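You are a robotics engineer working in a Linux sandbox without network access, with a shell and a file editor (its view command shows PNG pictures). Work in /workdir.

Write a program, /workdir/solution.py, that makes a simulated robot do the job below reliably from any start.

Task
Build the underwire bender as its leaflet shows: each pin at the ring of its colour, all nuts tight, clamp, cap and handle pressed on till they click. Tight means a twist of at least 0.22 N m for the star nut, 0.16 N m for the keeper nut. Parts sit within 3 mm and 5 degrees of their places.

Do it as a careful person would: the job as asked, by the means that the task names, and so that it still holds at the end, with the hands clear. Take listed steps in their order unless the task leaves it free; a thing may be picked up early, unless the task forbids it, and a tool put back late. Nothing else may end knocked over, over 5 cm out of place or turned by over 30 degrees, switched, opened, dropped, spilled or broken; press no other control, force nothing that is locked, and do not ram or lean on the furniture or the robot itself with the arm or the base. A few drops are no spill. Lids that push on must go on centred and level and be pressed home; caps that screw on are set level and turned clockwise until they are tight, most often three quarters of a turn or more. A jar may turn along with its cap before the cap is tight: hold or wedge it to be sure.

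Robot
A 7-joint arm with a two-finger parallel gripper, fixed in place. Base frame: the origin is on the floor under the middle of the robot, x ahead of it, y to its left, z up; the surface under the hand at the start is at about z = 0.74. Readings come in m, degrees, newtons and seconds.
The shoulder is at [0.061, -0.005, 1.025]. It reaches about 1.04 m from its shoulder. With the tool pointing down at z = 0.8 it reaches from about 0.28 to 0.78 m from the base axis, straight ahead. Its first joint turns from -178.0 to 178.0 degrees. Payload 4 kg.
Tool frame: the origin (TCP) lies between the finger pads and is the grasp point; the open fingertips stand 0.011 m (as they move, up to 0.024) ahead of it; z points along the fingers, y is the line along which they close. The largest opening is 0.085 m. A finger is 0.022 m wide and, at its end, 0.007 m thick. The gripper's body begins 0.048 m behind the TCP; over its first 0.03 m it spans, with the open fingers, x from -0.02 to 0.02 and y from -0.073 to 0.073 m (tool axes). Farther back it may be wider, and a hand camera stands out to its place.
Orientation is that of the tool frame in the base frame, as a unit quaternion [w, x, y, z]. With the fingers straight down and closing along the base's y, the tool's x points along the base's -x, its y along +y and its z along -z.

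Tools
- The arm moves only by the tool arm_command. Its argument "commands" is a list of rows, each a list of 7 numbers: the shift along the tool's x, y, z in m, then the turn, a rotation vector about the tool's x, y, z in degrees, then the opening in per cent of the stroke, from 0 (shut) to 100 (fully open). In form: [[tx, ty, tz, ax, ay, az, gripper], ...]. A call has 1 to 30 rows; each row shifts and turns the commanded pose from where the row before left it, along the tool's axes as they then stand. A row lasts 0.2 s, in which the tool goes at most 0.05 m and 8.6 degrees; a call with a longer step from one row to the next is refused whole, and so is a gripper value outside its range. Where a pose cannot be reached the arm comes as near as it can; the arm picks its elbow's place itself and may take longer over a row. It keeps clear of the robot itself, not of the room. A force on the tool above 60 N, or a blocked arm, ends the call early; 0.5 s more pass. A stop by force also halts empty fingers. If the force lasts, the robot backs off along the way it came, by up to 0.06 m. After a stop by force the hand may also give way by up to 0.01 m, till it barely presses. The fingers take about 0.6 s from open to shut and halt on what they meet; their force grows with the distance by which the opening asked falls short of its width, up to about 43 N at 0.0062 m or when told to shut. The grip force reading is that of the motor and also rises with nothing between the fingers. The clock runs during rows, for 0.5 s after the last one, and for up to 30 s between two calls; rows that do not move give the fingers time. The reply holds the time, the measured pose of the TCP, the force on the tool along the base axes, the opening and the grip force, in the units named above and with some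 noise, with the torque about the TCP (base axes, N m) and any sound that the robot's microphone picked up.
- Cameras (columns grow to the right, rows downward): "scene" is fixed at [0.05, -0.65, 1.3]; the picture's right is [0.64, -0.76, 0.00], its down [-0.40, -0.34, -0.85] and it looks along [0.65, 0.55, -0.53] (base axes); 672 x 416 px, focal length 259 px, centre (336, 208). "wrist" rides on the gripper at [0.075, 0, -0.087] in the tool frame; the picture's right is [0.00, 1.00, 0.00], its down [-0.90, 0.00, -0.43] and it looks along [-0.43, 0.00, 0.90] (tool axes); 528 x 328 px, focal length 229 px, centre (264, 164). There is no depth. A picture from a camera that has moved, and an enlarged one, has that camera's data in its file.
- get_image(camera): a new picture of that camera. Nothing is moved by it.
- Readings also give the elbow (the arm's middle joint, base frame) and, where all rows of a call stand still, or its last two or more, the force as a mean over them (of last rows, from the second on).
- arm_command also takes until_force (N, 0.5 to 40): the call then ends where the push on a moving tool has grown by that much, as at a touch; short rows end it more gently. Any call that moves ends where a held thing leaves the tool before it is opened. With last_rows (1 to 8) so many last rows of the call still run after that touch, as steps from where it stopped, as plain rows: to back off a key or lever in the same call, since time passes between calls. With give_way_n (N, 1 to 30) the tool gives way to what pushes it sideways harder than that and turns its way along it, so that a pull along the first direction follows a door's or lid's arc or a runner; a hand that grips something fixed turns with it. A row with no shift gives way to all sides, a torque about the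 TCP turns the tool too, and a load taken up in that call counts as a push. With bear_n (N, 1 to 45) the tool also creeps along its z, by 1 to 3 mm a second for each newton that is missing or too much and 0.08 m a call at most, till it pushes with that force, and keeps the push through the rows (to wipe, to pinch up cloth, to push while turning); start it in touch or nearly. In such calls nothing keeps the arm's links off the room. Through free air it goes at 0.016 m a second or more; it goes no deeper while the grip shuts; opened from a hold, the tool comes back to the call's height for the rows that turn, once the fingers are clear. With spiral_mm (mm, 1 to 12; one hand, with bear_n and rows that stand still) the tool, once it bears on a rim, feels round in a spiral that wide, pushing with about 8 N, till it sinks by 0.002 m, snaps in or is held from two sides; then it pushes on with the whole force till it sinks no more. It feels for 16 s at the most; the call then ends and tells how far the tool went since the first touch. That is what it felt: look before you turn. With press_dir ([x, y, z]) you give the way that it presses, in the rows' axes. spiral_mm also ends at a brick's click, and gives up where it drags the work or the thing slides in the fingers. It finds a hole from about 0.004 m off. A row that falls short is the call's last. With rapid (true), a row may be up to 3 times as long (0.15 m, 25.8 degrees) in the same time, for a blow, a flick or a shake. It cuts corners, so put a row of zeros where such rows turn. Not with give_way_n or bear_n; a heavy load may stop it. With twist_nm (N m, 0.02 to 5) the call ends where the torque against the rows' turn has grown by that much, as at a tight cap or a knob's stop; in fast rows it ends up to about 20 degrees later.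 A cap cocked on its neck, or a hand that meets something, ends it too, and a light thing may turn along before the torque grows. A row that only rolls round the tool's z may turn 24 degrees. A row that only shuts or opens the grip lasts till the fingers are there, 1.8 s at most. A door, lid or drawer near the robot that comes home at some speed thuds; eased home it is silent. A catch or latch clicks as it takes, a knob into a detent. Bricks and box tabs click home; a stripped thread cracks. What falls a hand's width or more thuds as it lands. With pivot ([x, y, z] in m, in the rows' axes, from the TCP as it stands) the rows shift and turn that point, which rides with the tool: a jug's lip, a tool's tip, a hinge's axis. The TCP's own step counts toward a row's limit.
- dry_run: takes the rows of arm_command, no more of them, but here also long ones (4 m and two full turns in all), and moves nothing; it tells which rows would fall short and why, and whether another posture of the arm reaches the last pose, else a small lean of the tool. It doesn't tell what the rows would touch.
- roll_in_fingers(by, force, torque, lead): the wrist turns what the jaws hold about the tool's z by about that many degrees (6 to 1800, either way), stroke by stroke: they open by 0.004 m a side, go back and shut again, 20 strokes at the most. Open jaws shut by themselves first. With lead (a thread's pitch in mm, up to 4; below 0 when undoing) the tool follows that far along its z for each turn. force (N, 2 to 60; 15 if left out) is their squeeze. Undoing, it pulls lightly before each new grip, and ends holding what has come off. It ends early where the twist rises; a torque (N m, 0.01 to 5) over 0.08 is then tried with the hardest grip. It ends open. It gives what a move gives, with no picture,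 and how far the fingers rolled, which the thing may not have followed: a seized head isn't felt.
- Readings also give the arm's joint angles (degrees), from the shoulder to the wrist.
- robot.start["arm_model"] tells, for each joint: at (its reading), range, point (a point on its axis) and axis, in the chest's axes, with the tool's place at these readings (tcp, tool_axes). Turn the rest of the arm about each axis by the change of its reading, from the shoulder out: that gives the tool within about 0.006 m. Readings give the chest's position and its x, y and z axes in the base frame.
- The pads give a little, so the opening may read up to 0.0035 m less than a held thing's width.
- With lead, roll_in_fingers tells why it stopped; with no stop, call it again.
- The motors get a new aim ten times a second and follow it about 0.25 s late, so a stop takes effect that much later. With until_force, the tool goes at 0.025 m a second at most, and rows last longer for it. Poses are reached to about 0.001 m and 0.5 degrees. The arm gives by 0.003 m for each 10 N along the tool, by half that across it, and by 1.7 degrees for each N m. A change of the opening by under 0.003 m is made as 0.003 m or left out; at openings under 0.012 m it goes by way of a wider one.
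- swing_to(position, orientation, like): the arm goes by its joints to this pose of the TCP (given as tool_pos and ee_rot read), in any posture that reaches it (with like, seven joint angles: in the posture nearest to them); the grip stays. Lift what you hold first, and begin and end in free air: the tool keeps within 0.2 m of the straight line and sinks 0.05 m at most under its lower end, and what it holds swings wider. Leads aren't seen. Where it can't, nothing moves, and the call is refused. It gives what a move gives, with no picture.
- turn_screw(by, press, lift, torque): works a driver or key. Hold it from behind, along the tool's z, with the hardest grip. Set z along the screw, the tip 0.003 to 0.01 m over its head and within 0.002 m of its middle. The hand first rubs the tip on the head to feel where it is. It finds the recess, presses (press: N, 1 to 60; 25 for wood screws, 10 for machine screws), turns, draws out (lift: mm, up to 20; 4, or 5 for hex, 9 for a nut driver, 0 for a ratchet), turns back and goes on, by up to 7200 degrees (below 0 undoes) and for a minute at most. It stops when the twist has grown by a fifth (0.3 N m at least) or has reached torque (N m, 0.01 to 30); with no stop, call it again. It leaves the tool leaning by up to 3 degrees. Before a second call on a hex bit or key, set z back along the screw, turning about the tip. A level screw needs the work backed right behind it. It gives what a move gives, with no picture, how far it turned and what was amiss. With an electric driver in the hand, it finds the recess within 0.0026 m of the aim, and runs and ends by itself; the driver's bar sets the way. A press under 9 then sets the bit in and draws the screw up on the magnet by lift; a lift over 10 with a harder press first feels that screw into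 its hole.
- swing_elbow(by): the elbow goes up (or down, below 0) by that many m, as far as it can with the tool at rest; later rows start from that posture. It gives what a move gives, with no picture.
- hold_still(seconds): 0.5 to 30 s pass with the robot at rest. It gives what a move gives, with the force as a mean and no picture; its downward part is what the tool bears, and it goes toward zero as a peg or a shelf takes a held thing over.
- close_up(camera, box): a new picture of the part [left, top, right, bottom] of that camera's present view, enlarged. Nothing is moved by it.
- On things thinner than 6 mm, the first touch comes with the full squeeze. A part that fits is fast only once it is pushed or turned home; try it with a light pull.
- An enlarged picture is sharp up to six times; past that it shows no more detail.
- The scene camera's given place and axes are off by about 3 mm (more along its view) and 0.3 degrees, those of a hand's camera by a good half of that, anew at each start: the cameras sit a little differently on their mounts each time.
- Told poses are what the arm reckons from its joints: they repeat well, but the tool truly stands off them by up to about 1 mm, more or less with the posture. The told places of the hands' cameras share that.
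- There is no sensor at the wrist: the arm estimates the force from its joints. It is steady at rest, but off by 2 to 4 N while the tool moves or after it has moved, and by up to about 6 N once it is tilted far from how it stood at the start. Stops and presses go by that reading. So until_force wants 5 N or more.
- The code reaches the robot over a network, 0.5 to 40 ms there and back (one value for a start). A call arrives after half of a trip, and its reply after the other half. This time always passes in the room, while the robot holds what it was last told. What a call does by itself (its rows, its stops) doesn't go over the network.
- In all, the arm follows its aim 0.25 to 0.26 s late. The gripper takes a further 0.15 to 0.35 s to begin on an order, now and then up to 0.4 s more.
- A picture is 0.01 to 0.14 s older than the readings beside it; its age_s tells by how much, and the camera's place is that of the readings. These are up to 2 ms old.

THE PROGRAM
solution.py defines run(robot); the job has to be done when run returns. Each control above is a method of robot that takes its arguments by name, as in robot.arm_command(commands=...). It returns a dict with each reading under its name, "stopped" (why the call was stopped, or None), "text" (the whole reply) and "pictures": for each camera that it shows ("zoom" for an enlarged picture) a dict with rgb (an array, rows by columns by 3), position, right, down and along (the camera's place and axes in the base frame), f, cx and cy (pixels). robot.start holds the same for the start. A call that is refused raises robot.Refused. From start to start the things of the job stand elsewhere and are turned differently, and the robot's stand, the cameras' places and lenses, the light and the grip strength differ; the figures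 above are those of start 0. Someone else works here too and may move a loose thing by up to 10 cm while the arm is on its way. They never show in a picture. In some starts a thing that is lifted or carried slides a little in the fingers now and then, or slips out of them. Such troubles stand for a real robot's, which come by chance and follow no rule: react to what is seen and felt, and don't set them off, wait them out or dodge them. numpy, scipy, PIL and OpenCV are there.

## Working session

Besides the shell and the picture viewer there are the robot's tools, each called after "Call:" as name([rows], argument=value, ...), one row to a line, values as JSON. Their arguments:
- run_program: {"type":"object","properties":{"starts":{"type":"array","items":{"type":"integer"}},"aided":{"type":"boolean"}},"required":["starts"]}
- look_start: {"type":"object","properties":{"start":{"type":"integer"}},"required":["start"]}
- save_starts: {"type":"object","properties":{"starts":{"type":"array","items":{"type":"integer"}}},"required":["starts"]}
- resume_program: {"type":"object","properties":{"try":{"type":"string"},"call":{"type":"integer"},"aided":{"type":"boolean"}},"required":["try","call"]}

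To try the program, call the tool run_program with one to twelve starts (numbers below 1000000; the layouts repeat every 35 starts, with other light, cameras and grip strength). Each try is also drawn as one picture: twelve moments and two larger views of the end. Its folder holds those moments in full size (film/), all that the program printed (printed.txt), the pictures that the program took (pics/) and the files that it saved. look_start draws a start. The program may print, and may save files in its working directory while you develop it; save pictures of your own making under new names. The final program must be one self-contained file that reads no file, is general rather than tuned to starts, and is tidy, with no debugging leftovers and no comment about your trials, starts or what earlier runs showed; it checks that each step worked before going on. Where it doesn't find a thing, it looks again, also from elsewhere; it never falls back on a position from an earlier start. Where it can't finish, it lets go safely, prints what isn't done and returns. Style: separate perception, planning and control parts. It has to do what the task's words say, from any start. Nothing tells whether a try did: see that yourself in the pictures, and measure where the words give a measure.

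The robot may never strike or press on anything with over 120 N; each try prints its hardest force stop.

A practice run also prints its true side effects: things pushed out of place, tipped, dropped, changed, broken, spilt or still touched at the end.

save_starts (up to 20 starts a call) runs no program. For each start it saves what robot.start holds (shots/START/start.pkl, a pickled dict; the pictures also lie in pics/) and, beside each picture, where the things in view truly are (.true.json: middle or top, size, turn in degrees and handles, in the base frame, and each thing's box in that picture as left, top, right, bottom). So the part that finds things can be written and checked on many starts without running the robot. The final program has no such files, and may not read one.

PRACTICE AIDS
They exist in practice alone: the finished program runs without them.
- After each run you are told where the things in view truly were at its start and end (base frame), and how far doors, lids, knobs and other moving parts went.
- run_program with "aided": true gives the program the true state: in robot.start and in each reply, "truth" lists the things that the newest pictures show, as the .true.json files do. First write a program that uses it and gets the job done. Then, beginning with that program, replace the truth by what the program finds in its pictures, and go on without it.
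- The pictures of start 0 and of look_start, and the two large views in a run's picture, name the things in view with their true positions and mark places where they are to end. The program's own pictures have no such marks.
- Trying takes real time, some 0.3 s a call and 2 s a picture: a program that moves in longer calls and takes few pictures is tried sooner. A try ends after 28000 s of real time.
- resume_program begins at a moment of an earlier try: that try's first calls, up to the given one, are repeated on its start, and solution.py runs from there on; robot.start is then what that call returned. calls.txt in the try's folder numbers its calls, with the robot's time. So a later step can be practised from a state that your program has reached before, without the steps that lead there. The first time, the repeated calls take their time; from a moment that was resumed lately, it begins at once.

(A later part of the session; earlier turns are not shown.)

Call:
run_program(starts=[140,141,142,143,144,147,151,152,154,156,157,158])

```text
start 140: the program ran to its end; ended at 1309 s after 533 calls; force stops 0; side effects: none; picture: runs/034_start140/film.png
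truly, at the start (base frame, m): thrust washer middle [0.404, 0.273, 0.744], turned 179.0 degrees; bending arm middle [0.593, 0.4, 0.757], turned -18.0 degrees; black lock pin middle [0.439, 0.053, 0.766], turned -93.0 degrees; green stop pin middle [0.609, 0.003, 0.78], turned -90.0 degrees; red stop pin middle [0.653, 0.003, 0.78], turned -90.0 degrees; wire former middle [0.692, 0.537, 0.751], turned -14.0 degrees; bending roller middle [0.534, 0.493, 0.747], turned -14.0 degrees; guide roller middle [0.44, -0.046, 0.747], turned -10.0 degrees; guide roller middle [0.478, 0.041, 0.747], turned -73.0 degrees; guide roller middle [0.438, 0.114, 0.747], turned -163.0 degrees; keeper plate middle [0.722, -0.105, 0.744], turned -58.0 degrees; star nut middle [0.534, 0.566, 0.749], turned 176.0 degrees; wire clamp middle [0.458, 0.455, 0.748], turned 13.0 degrees; roller cap middle [0.587, 0.575, 0.746], turned 52.0 degrees; arm handle middle [0.625, -0.05, 0.752], turned 128.0 degrees; keeper nut middle [0.511, -0.132, 0.749], turned 98.0 degrees
truly, at the end (base frame, m): bending arm middle [0.569, 0.128, 0.781], turned -89.0 degrees; black lock pin middle [0.569, 0.094, 0.771], turned -53.0 degrees; green stop pin middle [0.643, 0.164, 0.762], turned -80.0 degrees; red stop pin middle [0.636, 0.23, 0.762], turned -70.0 degrees; wire former middle [0.569, 0.18, 0.785], turned -90.0 degrees; bending roller middle [0.57, 0.128, 0.781], turned -44.0 degrees; guide roller middle [0.529, 0.315, 0.78], turned -12.0 degrees; keeper plate middle [0.517, 0.291, 0.791], turned -90.0 degrees; star nut middle [0.569, 0.191, 0.805], turned 120.0 degrees; wire clamp middle [0.533, 0.197, 0.793], turned -66.0 degrees; roller cap middle [0.569, 0.128, 0.796], turned 63.0 degrees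; arm handle middle [0.57, 0.06, 0.805], turned -147.0 degrees; keeper nut middle [0.53, 0.315, 0.804], turned 171.0 degrees; underwire bender leaflet middle [0.81, 0.199, 0.873], turned -93.0 degrees; yellow plug middle [0.625, -0.225, 0.747], turned -90.0 degrees
The bender is built.

start 141: the program ran to its end; ended at 240 s after 116 calls; force stops 0; side effects: wb former is still touched; picture: runs/034_start141/film.png
truly, at the start (base frame, m): thrust washer middle [0.49, 0.152, 0.744], turned 61.0 degrees; bending arm middle [0.526, 0.28, 0.757], turned 0.0 degrees; black lock pin middle [0.505, 0.03, 0.766], turned 12.0 degrees; green stop pin middle [0.659, -0.097, 0.78], turned -90.0 degrees; red stop pin middle [0.703, -0.097, 0.78], turned -90.0 degrees; wire former middle [0.777, 0.412, 0.751], turned -148.0 degrees; bending roller middle [0.497, 0.428, 0.747], turned -139.0 degrees; guide roller middle [0.482, -0.171, 0.747], turned -4.0 degrees; guide roller middle [0.687, -0.213, 0.747], turned 84.0 degrees; guide roller middle [0.536, -0.117, 0.747], turned 120.0 degrees; keeper plate middle [0.474, -0.063, 0.744], turned 76.0 degrees; star nut middle [0.591, 0.335, 0.749], turned -18.0 degrees; wire clamp middle [0.548, 0.381, 0.748], turned 82.0 degrees; roller cap middle [0.656, 0.402, 0.746], turned -79.0 degrees; arm handle middle [0.763, -0.227, 0.752], turned -11.0 degrees; keeper nut middle [0.602, -0.14, 0.749], turned -118.0 degrees
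truly, at the end (base frame, m): bending arm middle [0.619, 0.028, 0.781], turned -90.0 degrees; black lock pin middle [0.619, -0.006, 0.772], turned 52.0 degrees; green stop pin middle [0.659, -0.097, 0.78], turned -90.0 degrees; wire former middle [0.842, 0.4, 0.777], turned -147.0 degrees; bending roller middle [0.497, 0.428, 0.747], turned -139.0 degrees; guide roller middle [0.482, -0.171, 0.747], turned -4.0 degrees; guide roller middle [0.536, -0.117, 0.747], turned 120.0 degrees; keeper plate middle [0.474, -0.063, 0.744], turned 76.0 degrees; star nut middle [0.591, 0.335, 0.749], turned -18.0 degrees; wire clamp middle [0.548, 0.381, 0.748], turned 82.0 degrees; roller cap middle [0.656, 0.402, 0.746], turned -79.0 degrees; keeper nut middle [0.602, -0.14, 0.749], turned -118.0 degrees; black thumb nut middle [0.739, 0.53, 0.749], turned -90.0 degrees; weight cap middle [0.676, 0.53, 0.746], turned -90.0 degrees; black thumb nut middle [0.739, 0.59, 0.749], turned -90.0 degrees; balance weight middle [0.676, 0.59, 0.749], turned -90.0 degrees
wire former: it is not where it was seen; trying again
wire former: there is no clear way for the hand; trying again
wire former: there is no clear way for the hand; trying again
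wire former: there is no clear way for the hand; trying again
wire former: there is no clear way for the hand; trying again
wire former: there is no clear way for the hand; trying again
wire former: there is no clear way for the hand; trying again
wire former: there is no clear way for the hand; trying again
wire former: there is no clear way for the hand; trying again
wire former: there is no clear way for the hand; trying again
wire former: there is no clear way for the hand; trying again
wire former: there is no clear way for the hand; trying again
wire former: there is no clear way for the hand; trying again
wire former: there is no clear way for the hand; trying again
wire former: there is no clear way for the hand; trying again
wire former: there is no clear way for the hand; trying again
Giving up: the wire former could not be fitted. Not done: wire former, star nut, bending roller, wire clamp, arm handle, roller cap, guide roller, guide roller, guide roller, keeper plate, keeper nut, keeper nut, red stop pin, green stop pin.
The hand could not be drawn back further: there is no clear way for the hand.

start 142: the program ran to its end; ended at 1332 s after 498 calls; force stops 0; side effects: none; picture: runs/034_start142/film.png
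truly, at the start (base frame, m): thrust washer middle [0.522, 0.305, 0.744], turned 130.0 degrees; bending arm middle [0.699, 0.349, 0.757], turned -3.0 degrees; black lock pin middle [0.606, 0.073, 0.766], turned 83.0 degrees; green stop pin middle [0.709, 0.003, 0.78], turned -90.0 degrees; red stop pin middle [0.753, 0.003, 0.78], turned -90.0 degrees; wire former middle [0.763, 0.477, 0.751], turned 80.0 degrees; bending roller middle [0.56, 0.524, 0.747], turned -17.0 degrees; guide roller middle [0.784, -0.043, 0.747], turned -173.0 degrees; guide roller middle [0.77, -0.13, 0.747], turned 62.0 degrees; guide roller middle [0.527, -0.012, 0.747], turned 140.0 degrees; keeper plate middle [0.524, 0.085, 0.744], turned 32.0 degrees; star nut middle [0.651, 0.428, 0.749], turned -6.0 degrees; wire clamp middle [0.568, 0.375, 0.748], turned 22.0 degrees; roller cap middle [0.518, 0.454, 0.746], turned 38.0 degrees; arm handle middle [0.637, -0.092, 0.752], turned 108.0 degrees; keeper nut middle [0.682, -0.048, 0.749], turned -12.0 degrees
truly, at the end (base frame, m): bending arm middle [0.669, 0.128, 0.781], turned -89.0 degrees; black lock pin middle [0.669, 0.094, 0.771], turned 114.0 degrees; green stop pin middle [0.743, 0.164, 0.762], turned -68.0 degrees; red stop pin middle [0.737, 0.23, 0.762], turned -70.0 degrees; wire former middle [0.669, 0.18, 0.785], turned -90.0 degrees; bending roller middle [0.67, 0.128, 0.781], turned -158.0 degrees; guide roller middle [0.63, 0.315, 0.78], turned -179.0 degrees; keeper plate middle [0.617, 0.29, 0.791], turned -90.0 degrees; star nut middle [0.669, 0.191, 0.805], turned -48.0 degrees; wire clamp middle [0.633, 0.197, 0.793], turned -49.0 degrees; roller cap middle [0.669, 0.128, 0.796], turned 39.0 degrees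; arm handle middle [0.67, 0.06, 0.805], turned -139.0 degrees; keeper nut middle [0.63, 0.315, 0.804], turned -170.0 degrees; underwire bender leaflet middle [0.933, 0.169, 0.873], turned -88.0 degrees; yellow plug middle [0.725, -0.225, 0.747], turned -90.0 degrees
keeper plate: a free move fell short (stopped in row 2: the held thing left the tool; the commanded pose is now the measured one); trying again
The bender is built.

start 143: the program ran to its end; ended at 1373 s after 522 calls; force stops 0; side effects: none; picture: runs/034_start143/film.png
truly, at the start (base frame, m): thrust washer middle [0.56, 0.326, 0.744], turned 168.0 degrees; bending arm middle [0.662, 0.259, 0.757], turned 6.0 degrees; black lock pin middle [0.512, -0.008, 0.766], turned 119.0 degrees; green stop pin middle [0.709, -0.097, 0.78], turned -90.0 degrees; red stop pin middle [0.753, -0.097, 0.78], turned -90.0 degrees; wire former middle [0.719, 0.395, 0.751], turned -156.0 degrees; bending roller middle [0.572, 0.436, 0.747], turned 83.0 degrees; guide roller middle [0.595, -0.227, 0.747], turned 65.0 degrees; guide roller middle [0.5, -0.317, 0.747], turned -164.0 degrees; guide roller middle [0.525, -0.115, 0.747], turned -89.0 degrees; keeper plate middle [0.52, 0.07, 0.744], turned -37.0 degrees; star nut middle [0.629, 0.363, 0.749], turned -178.0 degrees; wire clamp middle [0.519, 0.428, 0.748], turned 33.0 degrees; roller cap middle [0.639, 0.478, 0.746], turned 101.0 degrees; arm handle middle [0.767, -0.151, 0.752], turned 172.0 degrees; keeper nut middle [0.8, -0.033, 0.749], turned 23.0 degrees
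truly, at the end (base frame, m): bending arm middle [0.669, 0.028, 0.781], turned -90.0 degrees; black lock pin middle [0.669, -0.006, 0.771], turned 171.0 degrees; green stop pin middle [0.743, 0.065, 0.762], turned -69.0 degrees; red stop pin middle [0.737, 0.13, 0.762], turned -69.0 degrees; wire former middle [0.669, 0.079, 0.785], turned -90.0 degrees; bending roller middle [0.669, 0.028, 0.781], turned 73.0 degrees; guide roller middle [0.63, 0.215, 0.78], turned 125.0 degrees; guide roller middle [0.603, 0.19, 0.78], turned -123.0 degrees; keeper plate middle [0.617, 0.19, 0.791], turned -90.0 degrees; star nut middle [0.669, 0.091, 0.805], turned 51.0 degrees; wire clamp middle [0.633, 0.097, 0.793], turned -32.0 degrees; roller cap middle [0.669, 0.028, 0.796], turned 101.0 degrees; arm handle middle [0.67, -0.04, 0.805], turned -138.0 degrees; keeper nut middle [0.63, 0.165, 0.804], turned 53.0 degrees; keeper nut middle [0.63, 0.215, 0.804], turned -167.0 degrees; underwire bender leaflet middle [0.94, 0.128, 0.873], turned -91.0 degrees
star nut: a free move fell short (stopped in row 11: the held thing left the tool; the commanded pose is now the measured one); trying again
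The bender is built.

start 144: the program ran to its end; ended at 1298 s after 525 calls; force stops 0; side effects: none; picture: runs/034_start144/film.png
truly, at the start (base frame, m): thrust washer middle [0.477, 0.293, 0.744], turned -39.0 degrees; bending arm middle [0.654, 0.392, 0.757], turned -2.0 degrees; black lock pin middle [0.62, 0.072, 0.766], turned 10.0 degrees; green stop pin middle [0.659, 0.003, 0.78], turned -90.0 degrees; red stop pin middle [0.703, 0.003, 0.78], turned -90.0 degrees; wire former middle [0.692, 0.509, 0.751], turned 82.0 degrees; bending roller middle [0.479, 0.467, 0.747], turned 25.0 degrees; guide roller middle [0.458, 0.221, 0.747], turned -119.0 degrees; guide roller middle [0.481, 0.168, 0.747], turned 17.0 degrees; guide roller middle [0.471, -0.048, 0.747], turned -20.0 degrees; keeper plate middle [0.515, -0.132, 0.744], turned -52.0 degrees; star nut middle [0.468, 0.378, 0.749], turned -59.0 degrees; wire clamp middle [0.523, 0.361, 0.748], turned 27.0 degrees; roller cap middle [0.537, 0.58, 0.746], turned -19.0 degrees; arm handle middle [0.804, -0.059, 0.752], turned 33.0 degrees; keeper nut middle [0.677, -0.054, 0.749], turned -18.0 degrees
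truly, at the end (base frame, m): bending arm middle [0.619, 0.128, 0.781], turned -90.0 degrees; black lock pin middle [0.619, 0.094, 0.771], turned 62.0 degrees; green stop pin middle [0.693, 0.165, 0.762], turned -80.0 degrees; red stop pin middle [0.686, 0.23, 0.762], turned -70.0 degrees; wire former middle [0.619, 0.18, 0.785], turned -90.0 degrees; bending roller middle [0.618, 0.128, 0.781], turned 64.0 degrees; guide roller middle [0.58, 0.315, 0.78], turned -109.0 degrees; keeper plate middle [0.567, 0.289, 0.791], turned -90.0 degrees; star nut middle [0.619, 0.191, 0.805], turned -106.0 degrees; wire clamp middle [0.583, 0.197, 0.793], turned -72.0 degrees; roller cap middle [0.619, 0.128, 0.796], turned -30.0 degrees; arm handle middle [0.618, 0.06, 0.805], turned 88.0 degrees; keeper nut middle [0.58, 0.265, 0.804], turned 93.0 degrees; keeper nut middle [0.58, 0.315, 0.804], turned 123.0 degrees; underwire bender leaflet middle [0.873, 0.209, 0.873], turned -89.0 degrees; yellow plug middle [0.675, -0.225, 0.747], turned -90.0 degrees
wire former: a free move fell short (it lags); trying again
The bender is built.

start 147: the program ran to its end; ended at 1244 s after 480 calls; force stops 0; side effects: none; picture: runs/034_start147/film.png
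truly, at the start (base frame, m): thrust washer middle [0.411, 0.349, 0.744], turned -33.0 degrees; bending arm middle [0.602, 0.386, 0.757], turned 0.0 degrees; black lock pin middle [0.514, 0.074, 0.758], turned -159.0 degrees; green stop pin middle [0.609, 0.003, 0.78], turned -90.0 degrees; red stop pin middle [0.653, 0.003, 0.78], turned -90.0 degrees; wire former middle [0.617, 0.499, 0.751], turned 129.0 degrees; bending roller middle [0.397, 0.537, 0.747], turned 15.0 degrees; guide roller middle [0.465, 0.291, 0.747], turned 84.0 degrees; guide roller middle [0.41, 0.204, 0.747], turned -54.0 degrees; guide roller middle [0.477, 0.015, 0.747], turned 106.0 degrees; keeper plate middle [0.429, 0.111, 0.744], turned 95.0 degrees; star nut middle [0.453, 0.433, 0.749], turned -59.0 degrees; wire clamp middle [0.517, 0.473, 0.748], turned 20.0 degrees; roller cap middle [0.519, 0.555, 0.746], turned 44.0 degrees; arm handle middle [0.692, -0.087, 0.752], turned -2.0 degrees; keeper nut middle [0.516, -0.182, 0.749], turned -114.0 degrees
truly, at the end (base frame, m): bending arm middle [0.569, 0.128, 0.781], turned -90.0 degrees; black lock pin middle [0.569, 0.094, 0.771], turned -6.0 degrees; green stop pin middle [0.643, 0.165, 0.762], turned -70.0 degrees; red stop pin middle [0.637, 0.23, 0.762], turned -70.0 degrees; wire former middle [0.569, 0.179, 0.785], turned -90.0 degrees; bending roller middle [0.569, 0.128, 0.781], turned 46.0 degrees; guide roller middle [0.504, 0.29, 0.78], turned 83.0 degrees; guide roller middle [0.53, 0.265, 0.78], turned -113.0 degrees; guide roller middle [0.531, 0.315, 0.78], turned 146.0 degrees; keeper plate middle [0.517, 0.29, 0.791], turned -90.0 degrees; star nut middle [0.569, 0.191, 0.805], turned -112.0 degrees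; wire clamp middle [0.533, 0.197, 0.793], turned -61.0 degrees; roller cap middle [0.569, 0.128, 0.796], turned 34.0 degrees; arm handle middle [0.569, 0.06, 0.805], turned -128.0 degrees; keeper nut middle [0.53, 0.265, 0.804], turned -46.0 degrees; keeper nut middle [0.53, 0.315, 0.804], turned -156.0 degrees
The bender is built.

start 151: the program ran to its end; ended at 1464 s after 554 calls; force stops 0; side effects: none; picture: runs/034_start151/film.png
truly, at the start (base frame, m): thrust washer middle [0.419, 0.285, 0.744], turned 5.0 degrees; bending arm middle [0.551, 0.322, 0.757], turned -12.0 degrees; black lock pin middle [0.43, 0.038, 0.766], turned 155.0 degrees; green stop pin middle [0.609, -0.047, 0.78], turned -90.0 degrees; red stop pin middle [0.653, -0.047, 0.78], turned -90.0 degrees; wire former middle [0.584, 0.418, 0.751], turned -86.0 degrees; guide roller middle [0.726, -0.138, 0.747], turned 85.0 degrees; guide roller middle [0.532, -0.21, 0.747], turned -121.0 degrees; guide roller middle [0.725, -0.192, 0.747], turned 6.0 degrees; keeper plate middle [0.44, -0.063, 0.744], turned 26.0 degrees; star nut middle [0.42, 0.483, 0.749], turned -98.0 degrees; wire clamp middle [0.431, 0.405, 0.748], turned 94.0 degrees; roller cap middle [0.485, 0.473, 0.746], turned -50.0 degrees; arm handle middle [0.647, -0.152, 0.752], turned -69.0 degrees; keeper nut middle [0.512, -0.117, 0.749], turned -107.0 degrees; keeper nut middle [0.607, -0.217, 0.749], turned -157.0 degrees
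truly, at the end (base frame, m): bending arm middle [0.57, 0.078, 0.781], turned -89.0 degrees; black lock pin middle [0.57, 0.044, 0.772], turned -165.0 degrees; green stop pin middle [0.643, 0.114, 0.762], turned -80.0 degrees; red stop pin middle [0.637, 0.18, 0.762], turned -70.0 degrees; wire former middle [0.569, 0.129, 0.785], turned -90.0 degrees; bending roller middle [0.569, 0.078, 0.781], turned 54.0 degrees; guide roller middle [0.53, 0.265, 0.78], turned 135.0 degrees; keeper plate middle [0.517, 0.24, 0.791], turned -90.0 degrees; star nut middle [0.569, 0.141, 0.805], turned -146.0 degrees; wire clamp middle [0.533, 0.147, 0.793], turned 12.0 degrees; roller cap middle [0.57, 0.078, 0.796], turned -61.0 degrees; arm handle middle [0.571, 0.01, 0.805], turned -99.0 degrees; keeper nut middle [0.53, 0.215, 0.804], turned -39.0 degrees; keeper nut middle [0.53, 0.265, 0.804], turned -89.0 degrees; underwire bender leaflet middle [0.81, 0.152, 0.873], turned -93.0 degrees
bending arm: it has not stayed on; trying again
wire former: a free move fell short (stopped in row 7: the held thing left the tool; the commanded pose is now the measured one); trying again
The bender is built.

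start 152: the program ran to its end; ended at 1247 s after 455 calls; force stops 0; side effects: none; picture: runs/034_start152/film.png
truly, at the start (base frame, m): thrust washer middle [0.782, -0.27, 0.744], turned 175.0 degrees; bending arm middle [0.354, -0.269, 0.757], turned -152.0 degrees; black lock pin middle [0.168, -0.502, 0.766], turned -63.0 degrees; green stop pin middle [0.292, -0.57, 0.78], turned -135.0 degrees; red stop pin middle [0.323, -0.601, 0.78], turned -135.0 degrees; wire former middle [0.581, -0.295, 0.751], turned 177.0 degrees; bending roller middle [0.503, -0.077, 0.747], turned -84.0 degrees; guide roller middle [0.213, -0.696, 0.747], turned -177.0 degrees; guide roller middle [0.24, -0.484, 0.747], turned 153.0 degrees; guide roller middle [0.183, -0.45, 0.747], turned -81.0 degrees; keeper plate middle [0.306, -0.746, 0.744], turned 110.0 degrees; star nut middle [0.69, -0.169, 0.749], turned -143.0 degrees; wire clamp middle [0.464, -0.107, 0.748], turned -45.0 degrees; roller cap middle [0.631, -0.205, 0.746], turned 146.0 degrees; arm handle middle [0.38, -0.596, 0.771], turned -119.0 degrees; keeper nut middle [0.196, -0.574, 0.749], turned 161.0 degrees
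truly, at the end (base frame, m): bending arm middle [0.352, -0.454, 0.781], turned -134.0 degrees; black lock pin middle [0.328, -0.478, 0.771], turned -73.0 degrees; green stop pin middle [0.429, -0.479, 0.762], turned -115.0 degrees; red stop pin middle [0.471, -0.429, 0.762], turned -115.0 degrees; wire former middle [0.388, -0.417, 0.785], turned -135.0 degrees; bending roller middle [0.352, -0.454, 0.781], turned -32.0 degrees; guide roller middle [0.421, -0.328, 0.78], turned 153.0 degrees; keeper plate middle [0.43, -0.302, 0.791], turned -135.0 degrees; star nut middle [0.396, -0.409, 0.805], turned 172.0 degrees; wire clamp middle [0.375, -0.379, 0.793], turned -104.0 degrees; roller cap middle [0.352, -0.454, 0.796], turned 78.0 degrees; arm handle middle [0.304, -0.502, 0.805], turned -148.0 degrees; keeper nut middle [0.421, -0.329, 0.804], turned -152.0 degrees; underwire bender leaflet middle [0.62, -0.567, 0.873], turned -136.0 degrees; yellow plug middle [0.142, -0.742, 0.747], turned -135.0 degrees
keeper nut: it is not where it was seen; trying again
The bender is built.

start 154: the program ran to its end; ended at 1245 s after 454 calls; force stops 0; side effects: none; picture: runs/034_start154/film.png
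truly, at the start (base frame, m): thrust washer middle [0.635, 0.109, 0.744], turned 168.0 degrees; bending arm middle [0.564, 0.284, 0.757], turned -18.0 degrees; black lock pin middle [0.408, -0.058, 0.766], turned -9.0 degrees; green stop pin middle [0.559, -0.097, 0.78], turned -90.0 degrees; red stop pin middle [0.603, -0.097, 0.78], turned -90.0 degrees; wire former middle [0.702, 0.42, 0.751], turned 141.0 degrees; bending roller middle [0.53, 0.366, 0.747], turned 0.0 degrees; guide roller middle [0.687, -0.269, 0.747], turned 124.0 degrees; guide roller middle [0.367, -0.246, 0.747], turned -5.0 degrees; guide roller middle [0.383, -0.017, 0.747], turned -91.0 degrees; keeper plate middle [0.386, -0.151, 0.744], turned -125.0 degrees; star nut middle [0.584, 0.46, 0.749], turned 116.0 degrees; wire clamp middle [0.383, 0.313, 0.748], turned 96.0 degrees; roller cap middle [0.39, 0.402, 0.746], turned 144.0 degrees; arm handle middle [0.579, -0.244, 0.752], turned -112.0 degrees; keeper nut middle [0.565, -0.157, 0.749], turned 83.0 degrees
truly, at the end (base frame, m): bending arm middle [0.519, 0.028, 0.781], turned -90.0 degrees; black lock pin middle [0.519, -0.006, 0.771], turned -40.0 degrees; green stop pin middle [0.593, 0.064, 0.762], turned -70.0 degrees; red stop pin middle [0.587, 0.13, 0.762], turned -70.0 degrees; wire former middle [0.519, 0.079, 0.785], turned -90.0 degrees; bending roller middle [0.519, 0.028, 0.781], turned 51.0 degrees; guide roller middle [0.48, 0.215, 0.78], turned 75.0 degrees; keeper plate middle [0.467, 0.19, 0.791], turned -90.0 degrees; star nut middle [0.519, 0.091, 0.805], turned 59.0 degrees; wire clamp middle [0.483, 0.097, 0.793], turned 26.0 degrees; roller cap middle [0.519, 0.028, 0.796], turned 134.0 degrees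; arm handle middle [0.519, -0.04, 0.805], turned 81.0 degrees; keeper nut middle [0.48, 0.165, 0.804], turned 123.0 degrees; keeper nut middle [0.48, 0.215, 0.804], turned -177.0 degrees; underwire bender leaflet middle [0.777, 0.118, 0.873], turned -89.0 degrees; yellow plug middle [0.575, -0.325, 0.747], turned -90.0 degrees
arm handle: it keeps sliding in the fingers; trying again
The bender is built.

start 156: the program ran to its end; ended at 1489 s after 563 calls; force stops 0; side effects: none; picture: runs/034_start156/film.png
truly, at the start (base frame, m): thrust washer middle [0.43, 0.151, 0.744], turned -127.0 degrees; bending arm middle [0.618, 0.208, 0.757], turned 1.0 degrees; black lock pin middle [0.539, -0.146, 0.771], turned 174.0 degrees; green stop pin middle [0.609, -0.147, 0.78], turned -90.0 degrees; red stop pin middle [0.653, -0.147, 0.78], turned -90.0 degrees; wire former middle [0.757, 0.356, 0.751], turned 59.0 degrees; guide roller middle [0.424, -0.02, 0.747], turned 61.0 degrees; guide roller middle [0.591, -0.23, 0.747], turned -104.0 degrees; guide roller middle [0.742, -0.277, 0.747], turned -104.0 degrees; keeper plate middle [0.812, -0.254, 0.744], turned 92.0 degrees; star nut middle [0.622, 0.321, 0.749], turned -75.0 degrees; wire clamp middle [0.449, 0.259, 0.748], turned 118.0 degrees; roller cap middle [0.454, 0.326, 0.746], turned -179.0 degrees; arm handle middle [0.658, -0.198, 0.752], turned 76.0 degrees; keeper nut middle [0.539, -0.2, 0.749], turned 109.0 degrees; keeper nut middle [0.528, -0.304, 0.749], turned -144.0 degrees
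truly, at the end (base frame, m): bending arm middle [0.57, -0.022, 0.781], turned -89.0 degrees; black lock pin middle [0.57, -0.056, 0.772], turned 146.0 degrees; green stop pin middle [0.643, 0.015, 0.762], turned -80.0 degrees; red stop pin middle [0.636, 0.08, 0.762], turned -70.0 degrees; wire former middle [0.569, 0.029, 0.785], turned -90.0 degrees; bending roller middle [0.57, -0.022, 0.781], turned 40.0 degrees; guide roller middle [0.53, 0.115, 0.78], turned 32.0 degrees; guide roller middle [0.53, 0.165, 0.78], turned -43.0 degrees; keeper plate middle [0.517, 0.141, 0.791], turned -90.0 degrees; star nut middle [0.569, 0.041, 0.805], turned -135.0 degrees; wire clamp middle [0.533, 0.047, 0.793], turned 58.0 degrees; roller cap middle [0.57, -0.022, 0.796], turned 113.0 degrees; arm handle middle [0.571, -0.09, 0.805], turned -152.0 degrees; keeper nut middle [0.53, 0.115, 0.804], turned -172.0 degrees; keeper nut middle [0.53, 0.165, 0.804], turned -65.0 degrees; underwire bender leaflet middle [0.817, 0.041, 0.873], turned -88.0 degrees
wire former: a free move fell short (stopped in row 4: the held thing left the tool; the commanded pose is now the measured one); trying again
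roller cap: it is not where it was seen; trying again
The bender is built.

start 157: the program ran to its end; ended at 1415 s after 541 calls; force stops 0; side effects: none; picture: runs/034_start157/film.png
truly, at the start (base frame, m): thrust washer middle [0.553, 0.167, 0.744], turned 85.0 degrees; bending arm middle [0.697, 0.288, 0.757], turned -168.0 degrees; black lock pin middle [0.566, -0.071, 0.766], turned 98.0 degrees; green stop pin middle [0.709, -0.097, 0.78], turned -90.0 degrees; red stop pin middle [0.753, -0.097, 0.78], turned -90.0 degrees; wire former middle [0.881, 0.422, 0.751], turned -10.0 degrees; bending roller middle [0.805, 0.393, 0.747], turned -167.0 degrees; guide roller middle [0.789, 0.095, 0.747], turned -177.0 degrees; guide roller middle [0.765, -0.045, 0.747], turned 38.0 degrees; guide roller middle [0.608, -0.219, 0.747], turned -172.0 degrees; keeper plate middle [0.649, -0.15, 0.744], turned -10.0 degrees; star nut middle [0.72, 0.39, 0.749], turned 55.0 degrees; wire clamp middle [0.553, 0.325, 0.748], turned 10.0 degrees; roller cap middle [0.62, 0.35, 0.746], turned -29.0 degrees; arm handle middle [0.784, -0.179, 0.752], turned 112.0 degrees; keeper nut middle [0.606, -0.056, 0.749], turned -81.0 degrees
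truly, at the end (base frame, m): bending arm middle [0.67, 0.028, 0.781], turned -89.0 degrees; black lock pin middle [0.67, -0.006, 0.772], turned 56.0 degrees; green stop pin middle [0.742, 0.065, 0.762], turned -70.0 degrees; red stop pin middle [0.737, 0.13, 0.762], turned -70.0 degrees; wire former middle [0.669, 0.079, 0.785], turned -90.0 degrees; bending roller middle [0.67, 0.028, 0.781], turned 73.0 degrees; guide roller middle [0.604, 0.19, 0.78], turned 23.0 degrees; guide roller middle [0.63, 0.215, 0.78], turned -112.0 degrees; keeper plate middle [0.618, 0.19, 0.791], turned -90.0 degrees; star nut middle [0.669, 0.091, 0.805], turned 15.0 degrees; wire clamp middle [0.633, 0.097, 0.793], turned -51.0 degrees; roller cap middle [0.67, 0.028, 0.796], turned -18.0 degrees; arm handle middle [0.671, -0.04, 0.805], turned -139.0 degrees; keeper nut middle [0.63, 0.165, 0.804], turned -157.0 degrees; keeper nut middle [0.63, 0.215, 0.804], turned 120.0 degrees; underwire bender leaflet middle [0.93, 0.095, 0.873], turned -89.0 degrees
bending arm: it is not where it was seen; trying again
The bender is built.

start 158: the program ran to its end; ended at 1316 s after 489 calls; force stops 0; side effects: none; picture: runs/034_start158/film.png
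truly, at the start (base frame, m): thrust washer middle [0.39, 0.128, 0.744], turned -72.0 degrees; bending arm middle [0.537, 0.238, 0.757], turned 4.0 degrees; black lock pin middle [0.417, -0.185, 0.766], turned -20.0 degrees; green stop pin middle [0.559, -0.147, 0.78], turned -90.0 degrees; red stop pin middle [0.603, -0.147, 0.78], turned -90.0 degrees; wire former middle [0.642, 0.352, 0.751], turned -104.0 degrees; bending roller middle [0.415, 0.316, 0.747], turned 114.0 degrees; guide roller middle [0.429, -0.1, 0.747], turned 125.0 degrees; guide roller middle [0.516, -0.217, 0.747], turned -83.0 degrees; guide roller middle [0.395, -0.043, 0.747], turned 15.0 degrees; keeper plate middle [0.435, -0.169, 0.744], turned -97.0 degrees; star nut middle [0.543, 0.307, 0.749], turned -108.0 degrees; wire clamp middle [0.385, 0.258, 0.748], turned -87.0 degrees; roller cap middle [0.513, 0.365, 0.746], turned 71.0 degrees; arm handle middle [0.548, -0.313, 0.752], turned -48.0 degrees; keeper nut middle [0.668, -0.215, 0.749], turned 107.0 degrees
truly, at the end (base frame, m): bending arm middle [0.52, -0.022, 0.781], turned -89.0 degrees; black lock pin middle [0.52, -0.056, 0.772], turned -40.0 degrees; green stop pin middle [0.593, 0.015, 0.762], turned -70.0 degrees; red stop pin middle [0.587, 0.08, 0.762], turned -60.0 degrees; wire former middle [0.519, 0.03, 0.785], turned -90.0 degrees; bending roller middle [0.519, -0.023, 0.781], turned 164.0 degrees; guide roller middle [0.48, 0.115, 0.78], turned 55.0 degrees; guide roller middle [0.48, 0.165, 0.78], turned -12.0 degrees; keeper plate middle [0.466, 0.141, 0.791], turned -90.0 degrees; star nut middle [0.519, 0.041, 0.805], turned -155.0 degrees; wire clamp middle [0.483, 0.047, 0.793], turned -158.0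 degrees; roller cap middle [0.52, -0.022, 0.796], turned -3.0 degrees; arm handle middle [0.52, -0.09, 0.805], turned -129.0 degrees; keeper nut middle [0.48, 0.115, 0.804], turned -136.0 degrees; keeper nut middle [0.48, 0.165, 0.804], turned 133.0 degrees; underwire bender leaflet middle [0.759, 0.03, 0.873], turned -91.0 degrees
roller cap: it is not where it was seen; trying again
keeper plate: a free move fell short (stopped in row 5: the held thing left the tool; the commanded pose is now the measured one); trying again
The bender is built.
```

```bash
cd /workdir; ls; cat runs/034_start141/printed.txt | head -60; wc -l src/*.py; tail -40 runs/034_start141/calls.txt
```

```text
build.py
dev.py
exp
lay.py
lg
mont.py
pics
ra
runs
shots
sol_034.py
solution.py
src
src_bak_026
src_bak_028
src_bak_030
src_bak_031
src_bak_034
src_old1
start0
v
xa
wire former: it is not where it was seen; trying again
wire former: there is no clear way for the hand; trying again
wire former: there is no clear way for the hand; trying again
wire former: there is no clear way for the hand; trying again
wire former: there is no clear way for the hand; trying again
wire former: there is no clear way for the hand; trying again
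wire former: there is no clear way for the hand; trying again
wire former: there is no clear way for the hand; trying again
wire former: there is no clear way for the hand; trying again
wire former: there is no clear way for the hand; trying again
wire former: there is no clear way for the hand; trying again
wire former: there is no clear way for the hand; trying again
wire former: there is no clear way for the hand; trying again
wire former: there is no clear way for the hand; trying again
wire former: there is no clear way for the hand; trying again
wire former: there is no clear way for the hand; trying again
Giving up: the wire former could not be fitted. Not done: wire former, star nut, bending roller, wire clamp, arm handle, roller cap, guide roller, guide roller, guide roller, keeper plate, keeper nut, keeper nut, red stop pin, green stop pin.
The hand could not be drawn back further: there is no clear way for the hand.
   256 src/a_head.py
   211 src/b_kit.py
   317 src/c_vision.py
   440 src/d_scene.py
    67 src/e_plan.py
   432 src/f_grasp.py
   199 src/g_control.py
   460 src/h_job.py
  2382 total
77 152.8 s arm_command
78 152.8 s close_up
79 152.9 s get_image
80 154.3 s arm_command
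81 155.4 s arm_command
82 156.5 s arm_command
83 157.6 s arm_command
84 158.8 s arm_command
85 159.9 s arm_command
86 161.0 s arm_command
87 162.1 s arm_command
88 163.3 s arm_command
89 164.4 s arm_command
90 165.3 s arm_command
91 165.3 s close_up
92 169.9 s arm_command
93 169.9 s close_up
94 172.6 s arm_command
95 172.6 s get_image
96 174.4 s arm_command
97 174.4 s get_image
98 175.9 s arm_command
99 175.9 s get_image
100 178.3 s arm_command
101 178.3 s get_image
102 180.0 s arm_command
103 180.0 s get_image
104 205.8 s arm_command
105 205.8 s close_up
106 207.8 s arm_command
107 207.8 s close_up
108 210.5 s swing_elbow
109 212.0 s arm_command
110 212.0 s close_up
111 234.9 s arm_command
112 234.9 s close_up
113 235.7 s arm_command
114 238.0 s arm_command
115 239.3 s arm_command
116 240.4 s arm_command
```

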